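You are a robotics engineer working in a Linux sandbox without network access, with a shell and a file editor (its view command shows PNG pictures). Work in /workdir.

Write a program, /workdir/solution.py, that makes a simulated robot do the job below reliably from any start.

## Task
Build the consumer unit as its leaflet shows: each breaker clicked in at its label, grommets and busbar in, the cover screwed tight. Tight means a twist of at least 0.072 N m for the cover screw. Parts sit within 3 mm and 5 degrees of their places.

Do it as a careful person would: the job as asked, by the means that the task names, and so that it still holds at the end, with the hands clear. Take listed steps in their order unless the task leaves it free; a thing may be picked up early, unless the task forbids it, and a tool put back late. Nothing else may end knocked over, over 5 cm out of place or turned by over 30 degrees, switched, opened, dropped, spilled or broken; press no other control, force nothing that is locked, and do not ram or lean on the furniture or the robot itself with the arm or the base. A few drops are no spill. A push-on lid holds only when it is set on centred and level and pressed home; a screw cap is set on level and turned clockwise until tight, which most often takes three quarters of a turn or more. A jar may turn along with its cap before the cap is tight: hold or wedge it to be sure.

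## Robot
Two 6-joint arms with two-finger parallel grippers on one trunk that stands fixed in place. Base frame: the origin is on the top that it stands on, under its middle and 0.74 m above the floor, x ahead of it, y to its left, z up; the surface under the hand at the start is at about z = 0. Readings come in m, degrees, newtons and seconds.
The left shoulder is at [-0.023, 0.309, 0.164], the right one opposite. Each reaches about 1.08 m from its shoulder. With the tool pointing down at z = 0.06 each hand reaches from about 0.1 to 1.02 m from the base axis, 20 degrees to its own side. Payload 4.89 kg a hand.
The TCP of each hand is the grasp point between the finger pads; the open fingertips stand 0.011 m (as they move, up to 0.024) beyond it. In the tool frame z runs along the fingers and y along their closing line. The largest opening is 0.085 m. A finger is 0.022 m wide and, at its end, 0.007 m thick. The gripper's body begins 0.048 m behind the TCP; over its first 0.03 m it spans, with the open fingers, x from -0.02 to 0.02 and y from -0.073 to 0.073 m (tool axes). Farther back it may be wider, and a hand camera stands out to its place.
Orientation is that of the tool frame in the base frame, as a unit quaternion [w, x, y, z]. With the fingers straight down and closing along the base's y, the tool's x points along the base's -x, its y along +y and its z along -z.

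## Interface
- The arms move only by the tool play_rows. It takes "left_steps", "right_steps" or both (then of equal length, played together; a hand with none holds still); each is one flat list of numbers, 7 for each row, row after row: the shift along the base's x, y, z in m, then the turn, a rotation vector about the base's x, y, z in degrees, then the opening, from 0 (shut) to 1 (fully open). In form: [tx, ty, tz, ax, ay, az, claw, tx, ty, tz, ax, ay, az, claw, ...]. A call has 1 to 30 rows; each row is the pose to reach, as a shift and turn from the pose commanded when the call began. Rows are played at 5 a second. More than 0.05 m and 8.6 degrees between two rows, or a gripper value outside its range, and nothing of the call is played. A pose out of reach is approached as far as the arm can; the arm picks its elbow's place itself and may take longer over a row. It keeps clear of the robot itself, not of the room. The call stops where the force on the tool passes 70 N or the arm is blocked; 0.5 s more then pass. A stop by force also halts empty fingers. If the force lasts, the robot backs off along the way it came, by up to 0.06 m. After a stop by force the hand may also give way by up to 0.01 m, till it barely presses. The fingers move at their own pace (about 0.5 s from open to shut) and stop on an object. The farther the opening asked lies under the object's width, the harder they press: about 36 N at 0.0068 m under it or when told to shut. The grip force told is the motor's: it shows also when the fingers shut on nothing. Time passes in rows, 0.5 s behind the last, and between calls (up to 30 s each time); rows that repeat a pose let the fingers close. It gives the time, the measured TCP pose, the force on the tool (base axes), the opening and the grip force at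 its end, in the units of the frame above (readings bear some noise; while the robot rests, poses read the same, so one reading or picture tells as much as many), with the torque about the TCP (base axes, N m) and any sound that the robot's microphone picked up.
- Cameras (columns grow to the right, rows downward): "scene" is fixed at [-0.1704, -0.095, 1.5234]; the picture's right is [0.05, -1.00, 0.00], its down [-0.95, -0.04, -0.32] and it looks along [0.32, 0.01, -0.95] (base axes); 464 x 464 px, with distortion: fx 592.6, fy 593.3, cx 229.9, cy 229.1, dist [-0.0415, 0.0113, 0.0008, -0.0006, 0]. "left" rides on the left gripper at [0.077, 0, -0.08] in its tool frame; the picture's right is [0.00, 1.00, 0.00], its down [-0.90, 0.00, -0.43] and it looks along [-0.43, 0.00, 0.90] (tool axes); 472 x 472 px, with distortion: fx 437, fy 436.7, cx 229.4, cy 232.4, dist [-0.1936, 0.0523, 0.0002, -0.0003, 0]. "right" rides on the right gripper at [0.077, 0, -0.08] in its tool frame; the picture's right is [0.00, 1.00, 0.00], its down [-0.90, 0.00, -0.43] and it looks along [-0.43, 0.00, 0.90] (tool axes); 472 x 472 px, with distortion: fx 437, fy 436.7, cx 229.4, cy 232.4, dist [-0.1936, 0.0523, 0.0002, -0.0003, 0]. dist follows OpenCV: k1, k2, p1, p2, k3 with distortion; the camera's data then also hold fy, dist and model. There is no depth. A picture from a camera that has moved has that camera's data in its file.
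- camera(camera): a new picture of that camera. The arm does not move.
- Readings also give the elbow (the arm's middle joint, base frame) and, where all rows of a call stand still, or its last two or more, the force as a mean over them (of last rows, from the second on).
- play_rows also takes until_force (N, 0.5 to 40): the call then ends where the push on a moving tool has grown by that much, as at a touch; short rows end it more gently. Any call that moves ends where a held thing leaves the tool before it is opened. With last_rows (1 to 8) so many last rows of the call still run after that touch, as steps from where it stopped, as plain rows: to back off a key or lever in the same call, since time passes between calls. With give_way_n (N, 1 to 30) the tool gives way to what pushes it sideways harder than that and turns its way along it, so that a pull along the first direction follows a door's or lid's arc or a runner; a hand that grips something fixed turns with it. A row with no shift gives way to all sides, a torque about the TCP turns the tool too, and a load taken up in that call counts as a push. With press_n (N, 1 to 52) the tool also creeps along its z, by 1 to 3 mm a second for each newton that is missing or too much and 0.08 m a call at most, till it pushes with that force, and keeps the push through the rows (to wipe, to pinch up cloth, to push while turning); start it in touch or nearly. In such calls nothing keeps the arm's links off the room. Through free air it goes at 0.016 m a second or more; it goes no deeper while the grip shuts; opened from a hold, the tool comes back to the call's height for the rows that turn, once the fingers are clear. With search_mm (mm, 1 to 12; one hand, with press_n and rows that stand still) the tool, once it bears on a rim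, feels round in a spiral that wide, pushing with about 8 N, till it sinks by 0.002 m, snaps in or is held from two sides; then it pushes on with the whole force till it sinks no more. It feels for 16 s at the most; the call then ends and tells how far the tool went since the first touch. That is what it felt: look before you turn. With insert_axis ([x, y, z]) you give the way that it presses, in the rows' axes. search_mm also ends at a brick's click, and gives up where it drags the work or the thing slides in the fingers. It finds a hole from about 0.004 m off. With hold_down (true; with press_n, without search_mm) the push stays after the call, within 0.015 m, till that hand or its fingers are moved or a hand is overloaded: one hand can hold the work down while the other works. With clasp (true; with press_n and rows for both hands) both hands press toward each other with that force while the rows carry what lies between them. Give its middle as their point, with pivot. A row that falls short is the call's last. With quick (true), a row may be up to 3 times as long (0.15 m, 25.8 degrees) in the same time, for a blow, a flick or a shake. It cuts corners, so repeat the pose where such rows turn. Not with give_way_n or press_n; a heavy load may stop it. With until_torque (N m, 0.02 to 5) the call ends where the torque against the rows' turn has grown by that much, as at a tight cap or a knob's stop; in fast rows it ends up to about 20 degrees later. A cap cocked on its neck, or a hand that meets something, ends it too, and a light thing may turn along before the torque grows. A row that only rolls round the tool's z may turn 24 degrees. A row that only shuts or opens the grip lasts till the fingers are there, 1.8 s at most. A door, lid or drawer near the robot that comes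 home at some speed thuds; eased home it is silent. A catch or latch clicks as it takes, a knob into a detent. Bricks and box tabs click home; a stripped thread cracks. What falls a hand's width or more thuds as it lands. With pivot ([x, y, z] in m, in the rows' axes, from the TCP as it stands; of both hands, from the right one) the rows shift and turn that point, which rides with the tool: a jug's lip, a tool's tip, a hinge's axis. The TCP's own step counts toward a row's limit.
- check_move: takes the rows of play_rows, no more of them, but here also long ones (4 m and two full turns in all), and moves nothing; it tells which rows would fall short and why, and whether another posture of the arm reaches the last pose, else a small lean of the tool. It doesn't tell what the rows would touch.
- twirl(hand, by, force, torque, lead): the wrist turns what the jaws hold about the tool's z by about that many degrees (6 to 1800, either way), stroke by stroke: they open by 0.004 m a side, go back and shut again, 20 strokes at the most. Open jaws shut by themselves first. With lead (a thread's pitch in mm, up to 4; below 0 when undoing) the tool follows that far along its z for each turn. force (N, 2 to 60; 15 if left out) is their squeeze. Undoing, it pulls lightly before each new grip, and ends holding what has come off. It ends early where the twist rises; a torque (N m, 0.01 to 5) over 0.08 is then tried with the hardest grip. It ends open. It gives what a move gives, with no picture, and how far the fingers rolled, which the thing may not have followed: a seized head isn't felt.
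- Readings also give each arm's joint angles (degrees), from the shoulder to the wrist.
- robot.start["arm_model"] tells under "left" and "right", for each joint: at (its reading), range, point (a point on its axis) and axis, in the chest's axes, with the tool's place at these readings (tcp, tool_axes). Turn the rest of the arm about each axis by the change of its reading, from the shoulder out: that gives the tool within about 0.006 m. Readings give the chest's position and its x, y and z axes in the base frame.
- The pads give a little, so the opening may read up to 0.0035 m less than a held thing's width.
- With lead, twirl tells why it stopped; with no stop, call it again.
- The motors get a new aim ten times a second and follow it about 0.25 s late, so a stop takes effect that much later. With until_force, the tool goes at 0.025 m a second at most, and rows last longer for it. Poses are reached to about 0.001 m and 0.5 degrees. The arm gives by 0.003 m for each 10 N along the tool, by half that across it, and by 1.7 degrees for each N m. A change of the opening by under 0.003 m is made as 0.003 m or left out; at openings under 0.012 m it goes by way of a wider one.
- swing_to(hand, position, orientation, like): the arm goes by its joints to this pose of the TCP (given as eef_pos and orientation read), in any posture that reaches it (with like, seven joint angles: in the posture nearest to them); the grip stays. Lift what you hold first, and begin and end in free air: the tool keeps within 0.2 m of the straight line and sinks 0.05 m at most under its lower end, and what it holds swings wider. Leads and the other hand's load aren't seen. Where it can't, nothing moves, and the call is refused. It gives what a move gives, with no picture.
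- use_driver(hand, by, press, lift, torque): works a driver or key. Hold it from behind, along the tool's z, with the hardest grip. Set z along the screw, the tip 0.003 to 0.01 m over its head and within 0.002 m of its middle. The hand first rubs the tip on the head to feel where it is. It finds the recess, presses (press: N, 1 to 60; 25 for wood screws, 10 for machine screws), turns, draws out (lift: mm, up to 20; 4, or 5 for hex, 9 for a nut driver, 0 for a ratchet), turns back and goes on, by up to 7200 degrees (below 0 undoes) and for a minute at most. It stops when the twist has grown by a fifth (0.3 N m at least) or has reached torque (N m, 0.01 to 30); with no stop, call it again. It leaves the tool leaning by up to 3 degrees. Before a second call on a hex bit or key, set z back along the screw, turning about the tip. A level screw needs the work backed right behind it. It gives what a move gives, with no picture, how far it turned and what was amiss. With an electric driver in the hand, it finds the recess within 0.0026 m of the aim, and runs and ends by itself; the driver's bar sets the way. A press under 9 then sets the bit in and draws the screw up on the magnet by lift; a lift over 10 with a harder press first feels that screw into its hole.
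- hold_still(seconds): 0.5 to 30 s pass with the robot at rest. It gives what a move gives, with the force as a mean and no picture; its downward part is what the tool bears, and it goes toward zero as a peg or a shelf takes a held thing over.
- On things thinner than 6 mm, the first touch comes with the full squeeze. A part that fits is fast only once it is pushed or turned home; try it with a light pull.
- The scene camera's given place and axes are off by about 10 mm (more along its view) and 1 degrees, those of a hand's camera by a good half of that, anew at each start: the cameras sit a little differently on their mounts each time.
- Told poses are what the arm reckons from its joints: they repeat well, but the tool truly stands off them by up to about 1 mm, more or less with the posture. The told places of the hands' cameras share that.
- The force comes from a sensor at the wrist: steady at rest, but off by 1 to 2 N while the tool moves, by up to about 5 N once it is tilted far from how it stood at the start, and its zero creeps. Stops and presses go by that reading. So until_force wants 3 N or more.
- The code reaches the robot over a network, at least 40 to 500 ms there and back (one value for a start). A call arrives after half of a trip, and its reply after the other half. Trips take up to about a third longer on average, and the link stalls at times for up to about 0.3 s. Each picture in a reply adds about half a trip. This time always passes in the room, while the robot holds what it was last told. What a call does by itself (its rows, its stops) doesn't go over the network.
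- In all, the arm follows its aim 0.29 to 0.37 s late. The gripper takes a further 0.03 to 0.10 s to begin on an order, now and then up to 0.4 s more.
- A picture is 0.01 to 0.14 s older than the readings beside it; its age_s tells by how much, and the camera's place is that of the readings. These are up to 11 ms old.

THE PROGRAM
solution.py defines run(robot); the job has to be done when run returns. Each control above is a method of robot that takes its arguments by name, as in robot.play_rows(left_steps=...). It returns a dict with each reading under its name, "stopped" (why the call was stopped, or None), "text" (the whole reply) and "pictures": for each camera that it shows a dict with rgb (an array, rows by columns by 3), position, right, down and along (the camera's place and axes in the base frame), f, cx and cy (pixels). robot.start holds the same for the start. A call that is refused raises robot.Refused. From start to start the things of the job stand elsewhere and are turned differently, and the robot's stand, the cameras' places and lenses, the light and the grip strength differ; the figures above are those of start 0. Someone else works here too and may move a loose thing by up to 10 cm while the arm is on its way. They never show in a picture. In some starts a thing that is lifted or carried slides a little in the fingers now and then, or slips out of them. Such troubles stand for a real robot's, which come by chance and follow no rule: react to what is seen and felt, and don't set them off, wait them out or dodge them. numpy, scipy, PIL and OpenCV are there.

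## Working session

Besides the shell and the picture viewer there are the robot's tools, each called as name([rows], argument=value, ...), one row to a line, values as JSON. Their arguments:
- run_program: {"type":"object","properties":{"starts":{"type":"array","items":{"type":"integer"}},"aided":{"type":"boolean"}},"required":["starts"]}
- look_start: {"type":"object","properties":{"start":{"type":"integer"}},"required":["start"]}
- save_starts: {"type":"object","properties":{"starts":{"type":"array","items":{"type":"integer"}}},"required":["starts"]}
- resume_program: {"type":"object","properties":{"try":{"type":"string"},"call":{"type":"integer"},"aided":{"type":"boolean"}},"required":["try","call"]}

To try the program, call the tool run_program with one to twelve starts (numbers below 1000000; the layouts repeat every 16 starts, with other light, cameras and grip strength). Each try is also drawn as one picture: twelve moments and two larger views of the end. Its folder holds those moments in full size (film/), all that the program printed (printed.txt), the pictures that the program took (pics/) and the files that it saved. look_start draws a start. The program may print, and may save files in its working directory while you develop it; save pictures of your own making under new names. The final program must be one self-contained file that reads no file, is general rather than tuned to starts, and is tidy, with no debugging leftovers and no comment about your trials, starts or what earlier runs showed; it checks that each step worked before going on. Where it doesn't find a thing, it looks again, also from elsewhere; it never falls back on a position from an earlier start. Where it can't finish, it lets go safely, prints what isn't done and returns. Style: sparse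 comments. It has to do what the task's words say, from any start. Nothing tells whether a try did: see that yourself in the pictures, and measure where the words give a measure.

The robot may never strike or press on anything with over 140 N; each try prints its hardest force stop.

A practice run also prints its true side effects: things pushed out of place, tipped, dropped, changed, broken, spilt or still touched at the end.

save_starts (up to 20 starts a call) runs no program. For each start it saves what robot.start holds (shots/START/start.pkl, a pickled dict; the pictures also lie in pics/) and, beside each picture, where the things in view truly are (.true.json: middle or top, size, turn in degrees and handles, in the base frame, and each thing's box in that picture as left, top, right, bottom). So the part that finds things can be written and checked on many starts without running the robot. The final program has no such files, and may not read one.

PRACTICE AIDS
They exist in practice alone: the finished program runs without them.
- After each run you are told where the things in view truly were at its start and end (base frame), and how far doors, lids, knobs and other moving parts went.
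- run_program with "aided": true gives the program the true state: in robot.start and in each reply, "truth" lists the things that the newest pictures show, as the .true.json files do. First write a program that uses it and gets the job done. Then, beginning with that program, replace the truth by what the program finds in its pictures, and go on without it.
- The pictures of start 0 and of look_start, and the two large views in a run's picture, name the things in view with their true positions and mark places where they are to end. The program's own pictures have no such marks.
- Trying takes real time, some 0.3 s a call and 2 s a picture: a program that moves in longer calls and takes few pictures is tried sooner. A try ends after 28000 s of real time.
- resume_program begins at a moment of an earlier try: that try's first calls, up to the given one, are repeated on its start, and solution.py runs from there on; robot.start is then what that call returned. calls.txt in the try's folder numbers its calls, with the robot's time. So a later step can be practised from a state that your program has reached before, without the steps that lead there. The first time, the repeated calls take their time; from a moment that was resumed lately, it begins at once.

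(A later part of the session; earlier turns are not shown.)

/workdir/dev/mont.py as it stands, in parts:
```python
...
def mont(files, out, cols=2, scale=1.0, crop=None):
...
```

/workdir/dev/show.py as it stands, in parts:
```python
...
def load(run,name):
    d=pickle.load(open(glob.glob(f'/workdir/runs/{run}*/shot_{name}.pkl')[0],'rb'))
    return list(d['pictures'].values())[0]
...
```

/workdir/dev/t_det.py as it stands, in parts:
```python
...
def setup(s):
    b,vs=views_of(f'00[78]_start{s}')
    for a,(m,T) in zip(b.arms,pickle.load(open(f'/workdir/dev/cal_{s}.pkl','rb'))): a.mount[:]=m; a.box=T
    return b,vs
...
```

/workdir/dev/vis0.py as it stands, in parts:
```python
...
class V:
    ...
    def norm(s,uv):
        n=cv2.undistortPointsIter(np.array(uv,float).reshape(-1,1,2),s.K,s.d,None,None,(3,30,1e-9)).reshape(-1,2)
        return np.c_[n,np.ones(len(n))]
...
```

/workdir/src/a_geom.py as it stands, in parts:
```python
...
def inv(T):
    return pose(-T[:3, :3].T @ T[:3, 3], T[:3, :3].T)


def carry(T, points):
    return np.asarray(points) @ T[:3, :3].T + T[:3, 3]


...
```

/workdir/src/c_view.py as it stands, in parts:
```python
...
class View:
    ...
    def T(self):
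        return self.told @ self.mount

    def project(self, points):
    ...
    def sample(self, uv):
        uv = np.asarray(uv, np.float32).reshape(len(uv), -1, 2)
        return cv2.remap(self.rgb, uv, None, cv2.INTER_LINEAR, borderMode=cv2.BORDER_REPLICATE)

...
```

```bash
cd /workdir && cat src/e_find.py src/f_arm.py src/g_bench.py
```

```text
# ---------------------------------------------------------------- searching the table

CELL, BINS = 0.002, 12


def unveiled(view):
    """Which pixels don't show the robot."""
    coarse = view.size // 6 + 1
    rays, eye = view.rays(np.indices(coarse).reshape(2, -1).T * 6.0), view.T[:3, 3]
    free = in_sight(eye, eye + rays * (eye[2] / np.maximum(-rays[:, 2:], 0.1)), view.hides).reshape(coarse)
    free = cv2.erode(free.astype(np.uint8), np.ones((3, 3), np.uint8))
    u, v = ((np.arange(n) + 3) // 6 for n in view.size)
    return free[np.ix_(u.clip(0, coarse[0] - 1), v.clip(0, coarse[1] - 1))].T > 0


def edge_rays(view, free):
    """The picture's edge points as pairs of rays, a step apart along the edge, and their strengths."""
    gx, gy = (cv2.Sobel(view.rgb, cv2.CV_32F, *d) / 8 for d in ((1, 0), (0, 1)))
    xx, yy, xy = (gx * gx).sum(2), (gy * gy).sum(2), (gx * gy).sum(2)
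    size = np.sqrt(xx + yy)
    v, u = np.nonzero((size > 1.5 * view.grain) & free)
    angle = np.arctan2(2 * xy[v, u], (xx - yy)[v, u]) / 2
    uv, normal = np.c_[u, v].astype(float), np.c_[np.cos(angle), np.sin(angle)]
    a, c = (ndimage.map_coordinates(size, (uv + s * normal).T[::-1], order=1) for s in (-1, 1))
    b = size[v, u]
    peak = (b >= a) & (b > c) & ((uv > 1) & (uv < view.size - 2)).all(1)
    uv = (uv + normal * (0.5 * (a - c) / np.where(peak, a - 2 * b + c, -1))[:, None])[peak]
    strength = (b ** 2 / (b ** 2 + (3 * view.grain) ** 2))[peak]
    return view.rays(uv), view.rays(uv + normal[peak, ::-1] * [-1, 1]), strength


class Survey:
    """Edges of many pictures, laid on level planes: at their own height they agree."""

    def __init__(self, views, low, high):
        self.views, self.low = views, np.array(low, float)
        self.size = np.ceil((np.array(high) - low) / CELL).astype(int)
        self.free = [unveiled(v) for v in views]
        self.rays, self.levels = [edge_rays(v, free) for v, free in zip(views, self.free)], {}

    def grid(self, every, z):
        coarse = self.size // every + 1
        return np.c_[self.low + np.indices(coarse).reshape(2, -1).T * every * CELL, np.full(coarse.prod(), z)], coarse

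    def spread_out(self, values, coarse, every):
        warp = np.array([[every, 0, 0], [0, every, 0]], float)
        return cv2.warpAffine(values.reshape(coarse).astype(np.float32), warp, tuple(map(int, self.size[::-1])),
                              borderMode=cv2.BORDER_REPLICATE)

    def cover(self, z):
        """How many pictures show each cell of this level."""
        (grid, coarse), count = self.grid(6, z), 0
        for view, free in zip(self.views, self.free):
            uv = view.project(grid)
            u, v = np.clip(uv, 0, view.size - 1).astype(int).T
            count = count + (free[v, u] & ((uv > 1) & (uv < view.size - 2)).all(1))
        return self.spread_out(count, coarse, 6)

    def level(self, z):
        z = round(z / 0.003) * 0.003
        if z not in self.levels:
            total = np.zeros((*self.size, BINS), np.float32)
            for view, (a, b, strength) in zip(self.views, self.rays):
                eye = view.T[:3, 3]
                p, q = (eye[:2] + r[:, :2] * ((z - eye[2]) / np.minimum(r[:, 2], -1e-3))[:, None] for r in (a, b))
                cell = np.round((p - self.low) / CELL).astype(int)
                keep = ((cell >= 0) & (cell < self.size)).all(1) & (a[:, 2] < -0.4)
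                if not keep.any():
                    continue
                bins = np.arctan2(*(q - p)[keep].T[::-1]) / np.pi * BINS
                first = cell[keep].min(0)
                i, j = (cell[keep] - first).T
                marks = np.zeros((i.max() + 1, j.max() + 1, BINS), np.float32)
                for k in (np.floor(bins), np.ceil(bins)):
                    np.maximum.at(marks, (i, j, k.astype(int) % BINS), strength[keep])
                marks = cv2.addWeighted(marks, 1 / 3, cv2.dilate(marks, np.ones((3, 3), np.uint8)), 2 / 3, 0)
                total[first[0]:first[0] + len(marks), first[1]:first[1] + marks.shape[1]] += marks
            total = np.ascontiguousarray(total.transpose(2, 0, 1)) / (np.maximum(self.cover(z), 1) + 0.3)
            self.levels[z] = (100 * np.clip(total - cv2.blur(total.mean(0), (9, 9)), 0, 1)).astype(np.uint8)
        return self.levels[z]

    def sweep(self, shape, rest, most, span=180, taken=()):
        """The likeliest poses of a shape that rests like this, with their shares of matching edges."""
        centre = carry(rest, shape.centre) * [1, 1, 0]
        points, tangents = shape.outline(carry(inv(rest), centre + Z))
        P, along = carry(rest, points) - centre, tangents @ rest[:3, :3].T
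        eyes = [carry(inv(rest), centre + rz(a) @ [0.3, 0, 1]) for a in range(45, 360, 90)]
        open_sky = sum(shape.cast(eye, points - eye)[0] > 1 - 0.8 * MM for eye in eyes)
        keep = np.flatnonzero((np.abs(along[:, 2]) < 0.9) & (open_sky >= 3) & (P[:, 2] < 0.085))
        keep = keep[np.unique(np.linspace(0, len(keep) - 1, 70).astype(int))]
        P, along = P[keep], along[keep]
        radius = np.hypot(P[:, 0], P[:, 1]).max()
        pad, (n, m) = int(radius / CELL) + 2, self.size
        maps = {z: np.pad(self.level(z), ((0, 0), (pad, pad), (pad, pad))) for z in set(P[:, 2].round(3))}
        best, yaws = np.zeros((n, m), np.uint16), np.zeros((n, m), np.float32)
        for yaw in np.linspace(-span, span, math.ceil(2 * span / min(10, math.degrees(0.004 / radius))) + 1):
            cells = np.round((P @ rz(yaw).T)[:, :2] / CELL).astype(int) + pad
            bins = np.round((np.arctan2(along[:, 1], along[:, 0]) + math.radians(yaw)) / np.pi * BINS).astype(int)
            total = np.zeros((n, m), np.uint16)
            for z, k, (i, j) in zip(P[:, 2].round(3), bins % BINS, cells):
                total += maps[z][k, i:i + n, j:j + m]
            yaws[total > best] = yaw
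            best = np.maximum(best, total)
        for thing in taken:
            self.fill(best, carry(thing.T, thing.shape.corners), 0)
        found = []
        for _ in range(most):
            i, j = np.unravel_index(best.argmax(), best.shape)
            place = pose([*(self.low + CELL * np.array([i, j])), 0], rz(yaws[i, j]))
            found.append((best[i, j] / 100 / len(P), place @ pose(-centre) @ rest))
            cv2.circle(best, (int(j), int(i)), 5, 0, -1)
        return found

    def fill(self, chart, points, value):
        cells = np.round((points[:, :2] - self.low) / CELL).astype(np.int32)[:, ::-1]
        cv2.fillConvexPoly(chart, cv2.convexHull(np.ascontiguousarray(cells)), value)

    def foreign(self, things):
        """Blocks around the coloured patches of the table that no known thing accounts for."""
        grid, coarse = self.grid(3, 0.01)
        seen, coloured = np.zeros((2, len(grid)))
        for view in self.views:
            free = view.sees(grid, things)
            if free.sum() > 100:
                colours = np.log(view.sample(view.project(grid[free]))[:, 0] + 8)
                hues = colours[:, [0, 2]] - colours[:, [1]]
                seen[free] += 1
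                coloured[free] += np.linalg.norm(hues - np.median(hues, 0), axis=1) > 0.2
        mask = (self.spread_out(coloured > 0.7 * seen, coarse, 3) > 0.5).astype(np.uint8)
        mask = cv2.morphologyEx(mask, cv2.MORPH_OPEN, np.ones((7, 7), np.uint8))
        blocks = []
        for outline in cv2.findContours(mask, cv2.RETR_EXTERNAL, cv2.CHAIN_APPROX_SIMPLE)[0]:
            middle, size, yaw = cv2.minAreaRect(np.ascontiguousarray(outline[..., ::-1]))
            a, b = np.array(size) * CELL / 2 / MM
            if min(a, b) > 16:
                shape = Shape([box("wood", a + 3, b + 3, (0, 25)), box("wood", a - 15, b - 15, (0, 85))], 1000)
                blocks.append(Thing("foreign", shape, pose([*(self.low + CELL * np.array(middle)), 0], rz(yaw))))
        return blocks


ROUGH = spread((20, 20, 10), (0.8, 0.8, 5))


def spot_box(view, around, reach, rest, span):
    """Where one picture, taken at its word, has the box."""
    guesses = Survey([view], around[:2] - reach - 0.15, around[:2] + reach + 0.15).sweep(BASE, rest, 3, span)
    fits = [fit(BASE, T @ turn(rz(a)), [view], ROUGH, reaches=(8, 6, 4, 3, 2, 2)) for _, T in guesses for a in (0, 180)]
    return max(fits, key=lambda f: f[1] * f[2] ** 0.3)


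def calibrate(mount, T, views):
    """Fits the box and the hand camera's true place together; mount is changed in place."""
    mount[:] = np.eye(4)
    pinned = []
    for view in views:
        place, score, _ = spot_box(view, T[:3, 3], 0.02, turn(rz(heading(T[:3, 0]))), 2)
        if score > 0.5:
            pinned.append((place, Edges(BASE, place, view).pin(place)))
    if len(pinned) < 3:
        return T, 0.0
    yaw = heading(sum(place[:3, 0] for place, _ in pinned))
    pinned = [e for place, e in pinned if place[:3, 0] @ rz(yaw)[:, 0] > 0]
    T = T0 = pose(T[:3, 3] * [1, 1, 0], rz(yaw))
    x, sigma = np.zeros(12), np.r_[spread((30, 30, 0.5), (0.2, 0.2, 10)), spread((5, 5, 9), (0.6, 0.6, 0.6))]
    for reach in (100, 20, 4, 3, 2):
        seen = pinned if reach > 10 else [Edges(BASE, T, v).search(T, reach) for v in views]
        for width in (0.8, 0.55, 0.4):
            H, b = np.diag(sigma ** -2.0), -x / sigma ** 2
            for e in seen:
                miss, w, P, slope = e.match(T, width * reach)
                J = np.c_[twist_rows(P, slope, T[:3, 3], np.eye(3)),
                          -twist_rows(P, slope, e.view.T[:3, 3], e.view.told[:3, :3])]
                H += J.T @ (J * w[:, None])
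                b += J.T @ (miss * w)
            x = x + np.linalg.solve(H, b)
            T, mount[:] = nudge(T0, x[:6], T0[:3, 3], np.eye(3)), pose(x[6:9], from_rotvec(x[9:]))
    return T, sorted(e.match(T, 1.6)[1].sum() / max(e.weight.sum(), 1) for e in seen)[1]


# ---------------------------------------------------------------- moving and looking

class Trouble(Exception):
    """A step didn't work out."""


PARKED = np.array([100.0, -25, 70, 45, 90, 0])
CAMERA_LEAN = 25.5


class Arm:
    def __init__(self, bench, name):
        start = bench.robot.start
        self.bench, self.name = bench, name
        self.chain = Chain(start["arm_model"][name], np.array(start["chest position"]))
        self.read(start)
        self.opening = min(self.gap, FULL_GAP)
        self.mount, self.load, self.box = np.eye(4), None, None
        self.lens = inv(self.T) @ View(start["pictures"][name], self.mount).told

    def read(self, reply):
        w, x, y, z = reply[self.name + "_orientation"]
        self.T = pose(reply[self.name + "_eef_pos"], Rotation.from_quat([x, y, z, w]).as_matrix())
        self.q = np.delete(np.array(reply[self.name + "_joint angles"], float), 2)
        self.gap, self.force = reply[self.name + "_finger_gap"], np.array(reply[self.name + "_ft_force"])

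    @property
    def other(self):
        return next(arm for arm in self.bench.arms if arm is not self)

    def call(self, tool, **arguments):
        reply = getattr(self.bench.robot, tool)(**arguments)
        for arm in self.bench.arms:
            arm.read(reply)
        return reply

    def rows(self, poses):
        claw = min(1.0, self.opening / FULL_GAP)
        return {self.name + "_steps": [float(v) for T in poses for v in (
            *(T[:3, 3] - self.T[:3, 3]), *np.degrees(rotvec(T[:3, :3] @ self.T[:3, :3].T)), claw)]}

    def play(self, poses, **options):
        """Plays TCP poses as rows, till they end or one call is stopped; gives the last reply."""
        while True:
            n = next((k for k, T in enumerate(poses[:30]) if apart(self.T, T)[1] > 165), 30)
            part, poses = poses[:n], poses[n:]
            reply = self.call("play_rows", **self.rows(part), **options)
            if reply["stopped"] or not poses or apart(self.T, part[-1])[0] > 0.008:
                return reply

    def follow(self, poses):
        reply = self.play(poses + poses[-1:])
        far, angle = apart(self.T, poses[-1])
        if reply["stopped"] or far > 0.008 or angle > 3:
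            raise Trouble(reply["stopped"] or f"the {self.name} hand fell short")

    def straight(self, T, step=0.02):
        self.follow(line(self.T, T, step))

    def grip(self, opening):
        self.opening = opening
        return self.play([self.T] * 3)

    def reaches(self, poses):
        return "every row is in reach" in self.bench.robot.check_move(**self.rows(poses))

    def space(self, gap=None, load=None, without=(), floor=0.0, other=None):
        things = [t for t in self.bench.obstacles() if t not in without]
        balls = None if load is None else moved(load.T, part_balls(load.shape))
        other = arm_things(self.other.chain, PARKED if other is None else other)
        return Space(self.chain, things, other, self.gap if gap is None else gap, balls, floor)

    def travel(self, q):
        """Goes to a posture, above all that may stand on the table."""
        if q is not PARKED and effort(self.other.q, PARKED) > 0.03:
            self.other.travel(PARKED)
        gap = self.gap if self.load else max(self.gap, self.opening)
        way = route(self.space(gap, self.load, floor=self.bench.floor, other=self.other.q), self.q, q)
        if way is None:
            raise Trouble(f"there is no free way for the {self.name} arm")
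        poses = []
        for a, b in zip(way, way[1:]):
            fine = [self.chain.fk(a + (b - a) * t) for t in np.linspace(0, 1, 41)]
            steps = np.array([apart(A, B) for A, B in zip(fine, fine[1:])]) / [0.04, 7.5]
            along = np.r_[0, np.cumsum(steps.max(1) + 1e-9)]
            marks = np.interp(np.linspace(0, along[-1], math.ceil(along[-1]) + 1), along, np.linspace(0, 1, 41))
            poses += [self.chain.fk(a + (b - a) * t) for t in marks]
        self.follow(poses[1:])

    def screens(self, q, other):
        return arm_things(self.chain, q)[:5] + arm_things(self.other.chain, other) + MAST

    def look(self):
        picture = self.bench.robot.camera(camera=self.name)["pictures"][self.name]
        fingers = Thing("fingers", finger_shape(self.gap), self.T)
        return View(picture, self.mount, [fingers] + self.screens(self.q, self.other.q))

    def outlook(self, target, distance, angles, others=()):
        """The handiest posture for a view of target, of these (heading, lean, cost); None if there is none."""
        options, space = [], self.space(floor=self.bench.floor)
        for yaw, lean, cost in angles:
            R = rz(yaw) @ ry(CAMERA_LEAN - lean) @ DOWN
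            T = pose(target - distance * R @ self.lens[:3, 2] - R @ self.lens[:3, 3], R)
            T[2, 3] = max(T[2, 3], self.bench.floor + 0.026)
            q = self.chain.ik(T, margin=8)
            if q is not None:
                options.append((cost + effort(q, self.q), q, carry(T, self.lens[:3, 3])))
        for _, q, eye in sorted(options, key=lambda o: o[0]):
            if (space.gaps(q) >= WAY_MARGINS).all() and in_sight(eye, target[None], [*self.screens(q, PARKED), *others])[0]:
                return q
        return None

    def look_at(self, target, distance, angles, others=()):
        q = self.outlook(np.asarray(target, float), distance, angles, others)
        if q is None:
            return None
        self.opening = FULL_GAP
        self.travel(q)
        return self.look()


def angles(leans, yaws=range(-180, 180, 15)):
    """Camera headings and leans; each later lean is less welcome."""
    return [(yaw, lean, 0.4 * k) for k, lean in enumerate(leans) for yaw in yaws]


# ---------------------------------------------------------------- what is on the table

def block_out(x, y, height):
    return Thing("unseen", Shape([box("grey", x, y, (0, height))], 10000), pose())


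class Bench:
    """The robot, and what it knows of the table."""

    def __init__(self, robot):
        self.robot = robot
        self.arms = [Arm(self, name) for name in HANDS]
        self.things, self.views, self.floor = [], [], 0.27
        self.unseen = [block_out((710, 1500), 1500, 420)]

    def obstacles(self):
        return self.things + self.unseen

    def find_box(self):
        for arm in self.arms:
            for x, y in itertools.product((0.35, 0.2, 0.5), (0, -0.22, 0.22, -0.44, 0.44)):
                view = arm.look_at((x, y, 0), 0.46, angles((10, 25)))
                if view is None:
                    continue
                guesses = Survey([view], (x - 0.25, y - 0.25), (x + 0.25, y + 0.25)).sweep(BASE, pose(), 3)
                fits = [fit(BASE, T @ turn(rz(a)), [view], spread((20, 20, 5), (0.7, 0.7, 5)))
                        for _, T in guesses for a in (0, 180)]
                T, score, count = max(fits, key=lambda f: f[1])
                if score > 0.55 and count > 200:
                    return T, [view] if arm is self.arms[0] else []
        raise Trouble("the box is nowhere to be seen")

    def survey(self):
        T, views = self.find_box()
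        middle = T[:3, 3] * [1, 1, 0]
        spots = [middle + [x, y, 0] for k, y in enumerate(np.linspace(-0.42, 0.42, 7))
                 for x in ((-0.2, 0.05), (0.05, -0.2))[k % 2]]
        for arm, own in zip(self.arms, (spots[6:], spots[:6][::-1])):
            for yaw, lean in ((110, 25), (45, 45), (0, 5), (-45, 45), (-110, 25)):
                side = yaw * np.sign(arm.chain.base[1])
                views.append(arm.look_at(middle + 0.04 * Z, 0.36, angles((lean, 25), side + np.array([-20, 0, 20]))))
            views = [v for v in views if v]
            trials = [calibrate(arm.mount, T @ turn(rz(a)), views, (12, 8, 5, 3)) for a in (0, 180)]
            T = arm.box = calibrate(arm.mount, max(trials, key=lambda t: np.mean(t[1]))[0], views, (4, 3, 2))[0]
            print(arm.name, [np.round(t[1], 2) for t in trials], T[:3, 3], arm.mount[:3, 3] / MM, np.degrees(rotvec(arm.mount[:3, :3])))
            views += [arm.look_at(p, 0.41, angles((0, 15, 30))) for p in own]
            self.views += [v for v in views if v]
            views = []
```

```bash
cd /workdir && cat dev/mk.sh dev/lib.py dev/rec.py dev/replay.py dev/fake.py dev/t_det.py dev/t_det2.py dev/t_cal.py dev/e2.py; ls runs | head -50
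```

```text
#!/bin/bash
cd /workdir
cat src/*.py dev/rec.py "$@" > solution.py
python3 -c "import ast;ast.parse(open('solution.py').read())"
import glob,pickle,sys,os
sys.path.insert(0,'/workdir/dev')
for f in sorted(glob.glob('/workdir/src/*.py')): exec(compile(open(f).read(),f,'exec'))
from mont import mont
from show import load
def draw(view,things,scale=3,reach=2,crop=True,others=(),gam=0.8,size=None):
    im=(255*(np.clip(view.rgb,0,255)[...,::-1]/255)**gam).astype(np.uint8)
    pts=[]
    for shape,T in things:
        e=Edges(shape,T,view,others)
        if len(e):
            e.search(T,reach); m,w,_,_=e.match(T,1.6); pts+=list(zip(e.uv,w/e.weight))
    o=np.zeros(2)
    if crop and pts:
        U=np.array([p[0] for p in pts]); c=(U.min(0)+U.max(0))/2; h=(U.max(0)-U.min(0)).max()/2+12
        o=c-h; scale=(size or 450)/(2*h); n=int(size or 450)
    else: n=int(472*scale)
    im=cv2.warpAffine(im,np.array([[scale,0,-o[0]*scale],[0,scale,-o[1]*scale]]),(n,n),flags=cv2.INTER_CUBIC)
    for uv,w in pts: cv2.circle(im,tuple(int(x) for x in np.round((uv-o)*scale*16)),18,(0,int(255*min(1,2*w)),int(255*min(1,2-2*w))),-1,cv2.LINE_AA,4)
    return im


# ---- development only: recording
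import pickle, time, sys, traceback, glob, os
class Rec:
    def __init__(s, robot, n=0):
        s.r, s.start, s.Refused, s.n = robot, robot.start, robot.Refused, n
        s.f = open('rec.pkl', 'ab'); s.put('start', {}, robot.start); s.log = open('log.txt', 'a'); s.clock = 0; s.truth = robot.start.get('truth')
    def put(s, name, kw, reply):
        r = dict(reply)
        if r.get('pictures'): r['pictures'] = {k: dict(p, rgb=cv2.imencode('.png', np.asarray(p['rgb']))[1]) for k, p in r['pictures'].items()}
        pickle.dump((name, kw, r), s.f); s.f.flush()
    def __getattr__(s, name):
        if name.startswith('__'): raise AttributeError(name)
        def call(**kw):
            s.n += 1
            try: reply = getattr(s.r, name)(**kw)
            except s.Refused as e:
                s.put(name, kw, {'refused': str(e)}); print(s.n, name, 'REFUSED', e, file=s.log, flush=True); raise
            s.put(name, kw, reply); s.clock = reply.get('clock', s.clock); s.truth = reply.get('truth') or s.truth
            h = next((k[:-6] for k in kw if k.endswith('_steps')), kw.get('hand', kw.get('camera')))
            o = {k: v for k, v in kw.items() if not k.endswith('_steps')}
            t = reply['text']; t = t.split('chest axes')[-1].split('\n', 1)[1:] if 'chest axes' in t else [t]
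            print(s.n, s.clock, name, h, len(kw.get(f'{h}_steps', [])) // 7, o, reply.get(f'{h}_eef_pos', ''), reply.get(f'{h}_ft_force', ''), reply.get(f'{h}_finger_gap', ''), ' | '.join(t).replace('\n', ' | ')[:600], file=s.log, flush=True)
            return reply
        return call
def save_state(bench, name):
    r = bench.robot; bench.robot = None
    import io
    class P(pickle.Pickler):
        def persistent_id(s, o):
            if isinstance(o, type) and o.__name__ in globals() and globals()[o.__name__] is o: return ('g', o.__name__)
            if isinstance(o, Shape):
                for k, v in globals().items():
                    if v is o: return ('g', k)
    with open('state_%s_%d.pkl' % (name, r.n), 'wb') as f: P(f).dump(bench)
    bench.robot = r
def load_state(path):
    class U(pickle.Unpickler):
        def persistent_load(s, p): return globals()[p[1]]
    return U(open(path, 'rb')).load()
from lib import *
import time
exec(open('/workdir/dev/rec.py').read())
def records(d):
    out=[]; f=open(glob.glob(f'/workdir/runs/{d}/rec.pkl')[0],'rb')
    while True:
        try: out.append(pickle.load(f))
        except EOFError: return out
def decode(r):
    r=dict(r)
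    if r.get('pictures'): r['pictures']={k:dict(p,rgb=cv2.imdecode(p['rgb'],1)) for k,p in r['pictures'].items()}
    return r
class End(BaseException): pass
class Replay:
    class Refused(Exception): pass
    def __init__(s,d,n0=0): s.rec=records(d); s.start=decode(s.rec[0][2]); s.n=s.n0=n0; s.clock=0; s.truth=None
    def __getattr__(s,name):
        if name.startswith('__'): raise AttributeError(name)
        def call(**kw):
            s.n+=1
            if s.n-s.n0>=len(s.rec): raise End('record ended')
            n,k,r=s.rec[s.n-s.n0]
            if n!=name: raise End(f'call {s.n}: {name} but recorded {n}')
            if 'refused' in r: raise s.Refused(r['refused'])
            s.truth=r.get('truth') or s.truth
            return decode(r)
        return call
def views_of(d,mounts=None):
    """all hand pictures of a run, with hides"""
    R=Replay(d); b=Bench(R); out=[]
    for k,(n,kw,r) in enumerate(R.rec):
        if n=='camera':
            a=b.arms[HANDS.index(kw['camera'])]; R.n=k-1; v=a.look(); v.arm=a; v.call=k; v.tool=a.T; v.gap=a.gap; out.append(v)
        elif 'left_eef_pos' in r:
            for a in b.arms: a.read(r)
    return b,out
from lib import *
import time
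exec(open('/workdir/dev/rec.py').read())
class Fake:
    """kinematic stand-in: follows rows exactly, pictures are those of the start"""
    Refused=RuntimeError
    def __init__(s,start):
        s.start=start; s.last=dict(start); s.ch={h:Chain(start['arm_model'][h],np.array(start['chest position'])) for h in HANDS}; s.n=0; s.rows=0
    def T(s,h):
        w,x,y,z=s.last[h+'_orientation']; return pose(s.last[h+'_eef_pos'],Rotation.from_quat([x,y,z,w]).as_matrix())
    def play_rows(s,**kw):
        s.n+=1
        for h in HANDS:
            if h+'_steps' in kw:
                R=np.array(kw[h+'_steps']).reshape(-1,7); T0=s.T(h); P=T0; assert len(R)<=30; s.rows+=len(R)+3
                for r in R:
                    T=pose(T0[:3,3]+r[:3],from_rotvec(np.radians(r[3:6]))@T0[:3,:3]); d,a=apart(P,T); assert d<0.05 and a<8.6,(d,a); P=T
                    q=s.ch[h].ik(T,margin=0); assert q is not None
                x,y,z,w=Rotation.from_matrix(T[:3,:3]).as_quat()
                s.last=dict(s.last,**{h+'_eef_pos':T[:3,3],h+'_orientation':[w,x,y,z],h+'_joint angles':np.insert(q,2,0),h+'_finger_gap':r[6]*.085})
        return s.last
    def camera(s,camera):
        C=s.T(camera)@pose([.077,0,-.08],np.array([[0,1,0],[-.9026,0,-.4305],[-.4305,0,.9026]]).T)
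        return {'pictures':{camera:dict(s.start['pictures'][camera],position=C[:3,3],right=C[:3,0],down=C[:3,1],along=C[:3,2])}}
    def check_move(s,**kw): return {'every row is in reach':1}
if __name__=='__main__':
  for st in (0,14,1,15):
    r=Fake(pickle.load(open(f'/workdir/shots/{st}/start.pkl','rb'))); b=Bench(r); t=time.time()
    T=pose([.354,-.235 if st==14 else -.015,0],rz(-90))
    b.arms[0].look_at((.35,0,0),.46,angles((10,25)))
    b.find_box=lambda:(T,[])
    calibrate=lambda m,T,v,r:(T,[1])
    b.survey()
    print(st,r.n,r.rows*.2,time.time()-t,len(b.views))
    for v in b.views: print('   ',np.round(v.T[:3,3],2),np.round(v.T[:3,2],2),round(heading(v.T[:3,1])))
from replay import *
import json
def truth(s):
    seen={}
    for f in glob.glob(f'/workdir/shots/{s}/pics/*.true.json'):
        for t in json.load(open(f))['things']: seen[(t['name'],tuple(t.get('centre',[])))]=t
    return [t for t in seen.values() if 'centre' in t and 'way bar' not in t['name'] and 'shaft' not in t['name']]
def setup(s):
    b,vs=views_of(f'00[78]_start{s}')
    for a,(m,T) in zip(b.arms,pickle.load(open(f'/workdir/dev/cal_{s}.pkl','rb'))): a.mount[:]=m; a.box=T
    return b,vs
def resting(shape,R,lift=0.0):
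    return pose((0,0,lift-(shape.corners@R[2]).min()),R)
if __name__=='__main__':
  for s in map(int,sys.argv[1:]):
    b,vs=setup(s); t=time.time(); y0=b.arms[0].box[1,3]
    S=Survey(vs,(-0.06,y0-0.58),(0.7,y0+0.58)); tr=truth(s)
    B1,B2=breaker_shape(1,None),breaker_shape(2,None); I=np.eye(3)
    for name,sh,rest,n in [('leaf',LEAFLET,pose((0,0,.005),rx(55)),3),('cover',COVER,shift(z=.006),3),('rack',RACK,pose(),3),('holder',HOLDER,pose(),3),('block',BLOCK,pose(),3),
        ('B1',B1,pose(),10),('B2',B2,pose(),4),('B2ly',B2,resting(B2,ry(90)),4),('grom',GROMMET,pose(),8),('bus',BUSBAR,pose(),4),('busly',BUSBAR,resting(BUSBAR,rx(90)),4)]:
        t=time.time(); f=S.sweep(sh,rest,n); t1=time.time()-t; o=[]
        for sc,T in f:
            T,s2,c=fit(sh,T,vs,reaches=(5,3,2,2)); m=carry(T,sh.centre); k=min(tr,key=lambda q:np.linalg.norm(q['centre']-m)); d=np.linalg.norm(k['centre']-m)
            o.append(f"{sc:.2f}/{s2:.2f} "+(f"{k['name'][:6]}{d*1000:.0f}" if d<0.012 else f"({m[0]:.2f},{m[1]:.2f})"))
        print(s,name,'%.1f %.1f'%(t1,time.time()-t-t1),' | '.join(o),flush=True)
from t_det import *
for s in map(int,sys.argv[1:]):
    b,vs=setup(s); t=time.time(); y0=b.arms[0].box[1,3]
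    S=Survey(vs,(-0.06,y0-0.58),(0.7,y0+0.62)); tr=truth(s)
    B1,B2=breaker_shape(1,None),breaker_shape(2,None); I=np.eye(3)
    known=[Thing('box',BASE,b.arms[0].box)]; robot=[MAST[0]]+[Thing('foot',FOOT,pose(a.chain.base)) for a in b.arms]
    for name,sh,rest,n,m_ in [('leaf',LEAFLET,pose((0,0,.005),rx(55)),4,1),('cover',COVER,shift(z=.006),2,1),('rack',RACK,pose(),2,1),('holder',HOLDER,pose(),2,1),('block',BLOCK,pose(),2,1),
        ('B1',B1,pose(),8,6),('B2',B2,pose(),2,2),('B2ly',B2,resting(B2,ry(90)),3,2),('for',0,0,0,0),('grom',GROMMET,pose(),6,3),('bus',BUSBAR,pose(),3,1),('busly',BUSBAR,resting(BUSBAR,rx(90)),2,1),('screw',SCREW,pose((0,0,.0044),ry(80)),6,2)]:
        if name=='for':
            F=S.foreign(known); robot+=F; print(s,'foreign',[(np.round(f.T[:2,3],2).tolist(),np.round(f.shape.half[0,:2],2).tolist()) for f in F]); continue
        t=time.time(); f=S.sweep(sh,rest,n,taken=known+robot); t1=time.time()-t; o=[]; R=[]
        for sc,T in f:
            T,s2,c=fit(sh,T,vs,reaches=(5,3,2,2),others=known); m=carry(T,sh.centre); k=min(tr,key=lambda q:np.linalg.norm(q['centre']-m)); d=np.linalg.norm(k['centre']-m)
            to=tones(sh,T,vs,known); p=list(PAINT)[sh.paint[0]]; c=contrast(to,p,'around'); R.append((s2,T))
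            o.append(f"{sc:.2f}/{s2:.2f}/{c.mean() if c is not None else 9:.1f} "+(f"{k['name'][:6]}{d*1000:.0f}" if d<0.012 else f"({m[0]:.2f},{m[1]:.2f})"))
        for s2,T in sorted(R,key=lambda r:-r[0])[:m_]:
            if s2>0.53: known.append(Thing(name,sh,T))
        print(s,name,'%.1f %.1f'%(t1,time.time()-t-t1),' | '.join(o),flush=True)
from replay import *
for s in map(int,sys.argv[1:]):
    b,vs=views_of(f'00[78]_start{s}'); t=time.time()
    T,sc,n=spot_box(vs[0],np.array([.35,0,0]),0.1,pose(),180); o=f'{s} first {sc:.2f} {n:.0f} yaw {heading(T[:3,0]):.0f}'
    for a in b.arms:
        own=[v for v in vs if v.arm is a][:6 if a.name=='left' else 5]
        T,sc=calibrate(a.mount,T,own); a.box=T
        o+=f' | {sc:.2f} {np.round(T[:3,3]*1000,1)} {heading(T[:3,0]):.2f} {np.round(a.mount[:3,3]*1000,1)} {np.round(np.degrees(rotvec(a.mount[:3,:3])),2)}'
    print(o,'%.1f'%(time.time()-t),flush=True)
    pickle.dump([(a.mount,a.box) for a in b.arms],open(f'/workdir/dev/cal_{s}.pkl','wb'))
def run(robot):
    r = Rec(robot); t = time.time()
    b = Bench(r)
    try: b.survey()
    except Trouble: traceback.print_exc(file=sys.stdout)
    print('done', r.n, r.clock, time.time() - t)
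    save_state(b, 'survey')
002_start5
003_start0
004_start0
005_start0
006_start2
007_start0
007_start14
007_start2
007_start9
008_start1
008_start10
008_start11
008_start12
008_start13
008_start15
008_start3
008_start4
008_start5
008_start6
008_start7
008_start8
```

View /workdir/start0/pics/000_scene.png

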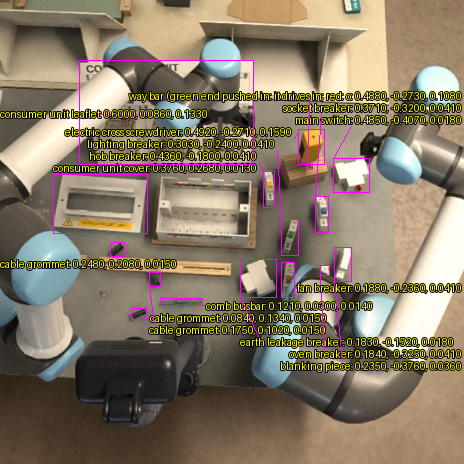

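```bash
cd /workdir && cat dev/mont.py dev/show.py; ls runs/007_start0 runs/007_start0/pics | head -60; ls shots; ls shots/0 shots/0/pics; python3 -c "
import json
for t in json.load(open('shots/0/pics/000_scene.true.json'))['things']: print(t)"
```

```text
import sys, cv2, numpy as np
def mont(files, out, cols=2, scale=1.0, crop=None):
    ims=[]
    for f in files:
        im=cv2.imread(f) if isinstance(f,str) else f
        if crop: im=im[crop[1]:crop[3],crop[0]:crop[2]]
        im=cv2.resize(im,None,fx=scale,fy=scale,interpolation=cv2.INTER_CUBIC if scale>=1 else cv2.INTER_AREA)
        ims.append(im)
    h=max(i.shape[0] for i in ims); w=max(i.shape[1] for i in ims)
    rows=(len(ims)+cols-1)//cols
    M=np.zeros((rows*h,cols*w,3),np.uint8)
    for k,i in enumerate(ims):
        M[k//cols*h:k//cols*h+i.shape[0],k%cols*w:k%cols*w+i.shape[1]]=i
    cv2.imwrite(out,M)
if __name__=='__main__':
    mont(sys.argv[4:],sys.argv[1],int(sys.argv[2]),float(sys.argv[3]))
import sys,pickle,glob,cv2,numpy as np
sys.path.insert(0,'/workdir/dev')
from mont import mont
def load(run,name):
    d=pickle.load(open(glob.glob(f'/workdir/runs/{run}*/shot_{name}.pkl')[0],'rb'))
    return list(d['pictures'].values())[0]
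if __name__=='__main__':
    out,cols,scale,run=sys.argv[1:5]
    mont([load(run,n)['rgb'][::-1,::-1,::-1] for n in sys.argv[5:]],out,int(cols),float(scale))
runs/007_start0:
calls.txt
film
film.png
log.txt
pics
printed.txt
rec.pkl
solution.py
state_survey_53.pkl

runs/007_start0/pics:
000_left.json
000_left.png
000_right.json
000_right.png
000_scene.json
000_scene.png
004_left.json
004_left.png
007_left.json
007_left.png
009_left.json
009_left.png
012_left.json
012_left.png
014_left.json
014_left.png
017_left.json
017_left.png
020_left.json
020_left.png
022_left.json
022_left.png
025_left.json
025_left.png
027_left.json
027_left.png
030_left.json
030_left.png
032_left.json
032_left.png
035_left.json
035_left.png
037_left.json
037_left.png
043_right.json
043_right.png
046_right.json
046_right.png
048_right.json
048_right.png
051_right.json
051_right.png
053_right.json
053_right.png
056_right.json
056_right.png
058_right.json
058_right.png
0
1
10
11
12
13
14
15
2
3
4
5
6
7
8
9
shots/0:
pics
start.pkl

shots/0/pics:
000_left.json
000_left.png
000_left.true.json
000_right.json
000_right.png
000_right.true.json
000_scene.json
000_scene.png
000_scene.true.json
{'name': 'comb busbar', 'centre': [0.121, 0.03, 0.014], 'size': [0.106, 0.009, 0.027], 'yaw': 97.0, 'tilt': 0, 'foot_top_z': [0.0, 0.027], 'box': [160, 298, 202, 305]}
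{'name': 'cable grommet', 'centre': [0.248, 0.208, 0.015], 'size': [0.034, 0.009, 0.031], 'yaw': -46.0, 'tilt': 0, 'foot_top_z': [0.0, 0.031], 'box': [110, 242, 124, 256]}
{'name': 'cable grommet', 'centre': [0.084, 0.134, 0.015], 'size': [0.034, 0.009, 0.031], 'yaw': -62.0, 'tilt': 0, 'foot_top_z': [0.0, 0.031], 'box': [131, 308, 146, 319]}
{'name': 'cable grommet', 'centre': [0.175, 0.102, 0.015], 'size': [0.034, 0.009, 0.031], 'yaw': 36.0, 'tilt': 0, 'foot_top_z': [0.0, 0.031], 'box': [149, 272, 160, 286]}
{'name': 'consumer unit cover', 'centre': [0.376, 0.268, 0.013], 'size': [0.232, 0.15, 0.025], 'yaw': -92.0, 'tilt': 0, 'foot_top_z': [0.0, 0.025], 'box': [53, 174, 147, 233]}
{'name': 'main switch', 'centre': [0.485, -0.407, 0.018], 'size': [0.036, 0.082, 0.081], 'yaw': 166.0, 'tilt': 90, 'foot_top_z': [0.0, 0.036], 'box': [333, 158, 369, 192]}
{'name': 'earth leakage breaker', 'centre': [0.183, -0.152, 0.018], 'size': [0.036, 0.082, 0.081], 'yaw': 86.0, 'tilt': 90, 'foot_top_z': [0.0, 0.036], 'box': [240, 259, 276, 297]}
{'name': 'oven breaker', 'centre': [0.184, -0.325, 0.041], 'size': [0.018, 0.082, 0.081], 'yaw': -94.0, 'tilt': 0, 'foot_top_z': [0.0, 0.081], 'box': [320, 265, 329, 275]}
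{'name': 'hob breaker', 'centre': [0.436, -0.18, 0.041], 'size': [0.018, 0.082, 0.081], 'yaw': -83.0, 'tilt': 0, 'foot_top_z': [0.0, 0.081], 'box': [263, 171, 274, 207]}
{'name': 'socket breaker', 'centre': [0.371, -0.32, 0.041], 'size': [0.018, 0.082, 0.081], 'yaw': -82.0, 'tilt': 0, 'foot_top_z': [0.0, 0.081], 'box': [315, 196, 328, 232]}
{'name': 'fan breaker', 'centre': [0.188, -0.236, 0.041], 'size': [0.018, 0.082, 0.081], 'yaw': -96.0, 'tilt': 0, 'foot_top_z': [0.0, 0.081], 'box': [281, 262, 294, 297]}
{'name': 'lighting breaker', 'centre': [0.303, -0.24, 0.041], 'size': [0.018, 0.082, 0.081], 'yaw': -104.0, 'tilt': 0, 'foot_top_z': [0.0, 0.081], 'box': [281, 219, 298, 255]}
{'name': 'blanking piece', 'centre': [0.235, -0.376, 0.036], 'size': [0.018, 0.082, 0.072], 'yaw': -106.0, 'tilt': 0, 'foot_top_z': [0.0, 0.072], 'box': [334, 247, 351, 281]}
{'name': 'electric cross screwdriver', 'centre': [0.492, -0.271, 0.159], 'size': [0.042, 0.042, 0.134], 'yaw': -72.0, 'tilt': 0, 'foot_top_z': [0.092, 0.226], 'box': [298, 129, 324, 164]}
{'name': 'consumer unit leaflet', 'centre': [0.6, 0.086, 0.133], 'size': [0.42, 0.193, 0.265], 'yaw': -86.0, 'tilt': 0, 'foot_top_z': [0.0, 0.265], 'box': [79, 60, 253, 164]}
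{'name': 'way bar (green end pushed in: it drives in; red: o', 'centre': [0.488, -0.273, 0.108], 'moves': 'slides', 'axis': [-0.95, -0.31, -0.01], 'now': 0.005, 'shut_open': [-0.005, 0.005], 'box': [307, 163, 312, 169]}
```

```bash
cd /workdir/dev && export OMP_NUM_THREADS=1 OPENBLAS_NUM_THREADS=1 && time python3 t_det2.py 0 & 
cd /workdir/dev && export OMP_NUM_THREADS=1 OPENBLAS_NUM_THREADS=1 && cat > t_strip.py <<'E'
from t_det import *
ims=[]
for s in range(16):
    b,vs=setup(s); B=b.arms[0].box
    best=None
    for v in vs[:6]:
        e=carry(inv(B),v.T[:3,3]); c=-e[1]/np.linalg.norm(e)
        if best is None or c>best[0]: best=(c,v)
    v=best[1]
    g=np.stack(np.meshgrid(np.linspace(-.1,.1,480),np.linspace(.060,.015,100)),-1)
    P=np.stack([g[...,0],np.full(g.shape[:2],.072),g[...,1]],-1)
    ims.append(v.sample(v.project(carry(B,P)))[...,::-1].astype(np.uint8))
mont(ims,'/workdir/v/a.png',2)
E
python3 t_strip.py; wait
```

```text
0 leaf 4.1 1.9 0.52/0.65/0.2 consum6 | 0.48/0.58/0.2 (0.59,0.11) | 0.44/0.59/0.2 consum11 | 0.42/0.45/0.2 consum9
0 cover 0.7 1.4 0.63/0.68/0.6 consum3 | 0.51/0.53/0.4 (0.38,0.29)
0 rack 0.8 1.5 0.64/0.59/0.4 (0.21,0.08) | 0.54/0.52/0.3 (0.21,0.09)
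0 holder 0.1 0.4 0.58/0.70/0.3 (0.21,0.33) | 0.34/0.43/0.3 (0.21,0.34)
0 block 0.4 0.4 0.47/0.65/-0.3 (0.49,-0.27) | 0.31/0.39/0.1 (0.38,0.52)
0 B1 0.7 2.5 0.55/0.73/0.0 blanki1 | 0.49/0.61/0.3 hob br6 | 0.47/0.73/0.0 fan br6 | 0.47/0.69/0.2 lighti6 | 0.47/0.69/0.0 socket6 | 0.45/0.74/0.3 oven b6 | 0.35/0.29/-0.1 (0.50,0.08) | 0.34/0.33/-0.0 (0.23,0.54)
0 B2 0.1 0.5 0.28/0.43/-0.2 blanki9 | 0.28/0.52/0.0 blanki9
0 B2ly 0.4 1.4 0.59/0.53/0.7 earth 6 | 0.51/0.69/-0.3 main s4 | 0.36/0.40/0.5 (0.20,-0.18)
0 foreign [([0.64, -0.53], [0.06, 0.06]), ([0.32, 0.54], [0.07, 0.09])]
0 grom 0.4 2.4 0.52/0.36/-0.0 (0.51,-0.06) | 0.52/0.72/-1.2 cable 2 | 0.51/0.37/-0.1 (0.51,-0.07) | 0.50/0.35/-0.0 (0.51,-0.04) | 0.50/0.39/0.0 (0.67,-0.29) | 0.49/0.36/-0.0 (0.50,-0.03)
0 bus 0.2 2.0 0.50/0.45/0.2 (0.51,-0.06) | 0.49/0.49/0.3 (0.50,0.05) | 0.49/0.44/0.2 (0.51,-0.05)
0 busly 0.2 0.9 0.36/0.49/-0.1 (0.35,0.39) | 0.36/0.34/-0.1 (0.51,-0.06)
0 screw 0.4 1.0 0.59/0.26/-0.0 (0.35,0.39) | 0.52/0.17/-0.1 (0.19,0.18) | 0.52/0.24/-0.1 (0.30,0.19) | 0.51/0.32/-0.2 (0.09,0.15) | 0.51/0.31/-0.1 (0.11,0.06) | 0.50/0.17/-0.1 (0.30,0.36)
real	0m29.258s
user	0m27.875s
sys	0m0.426s
```

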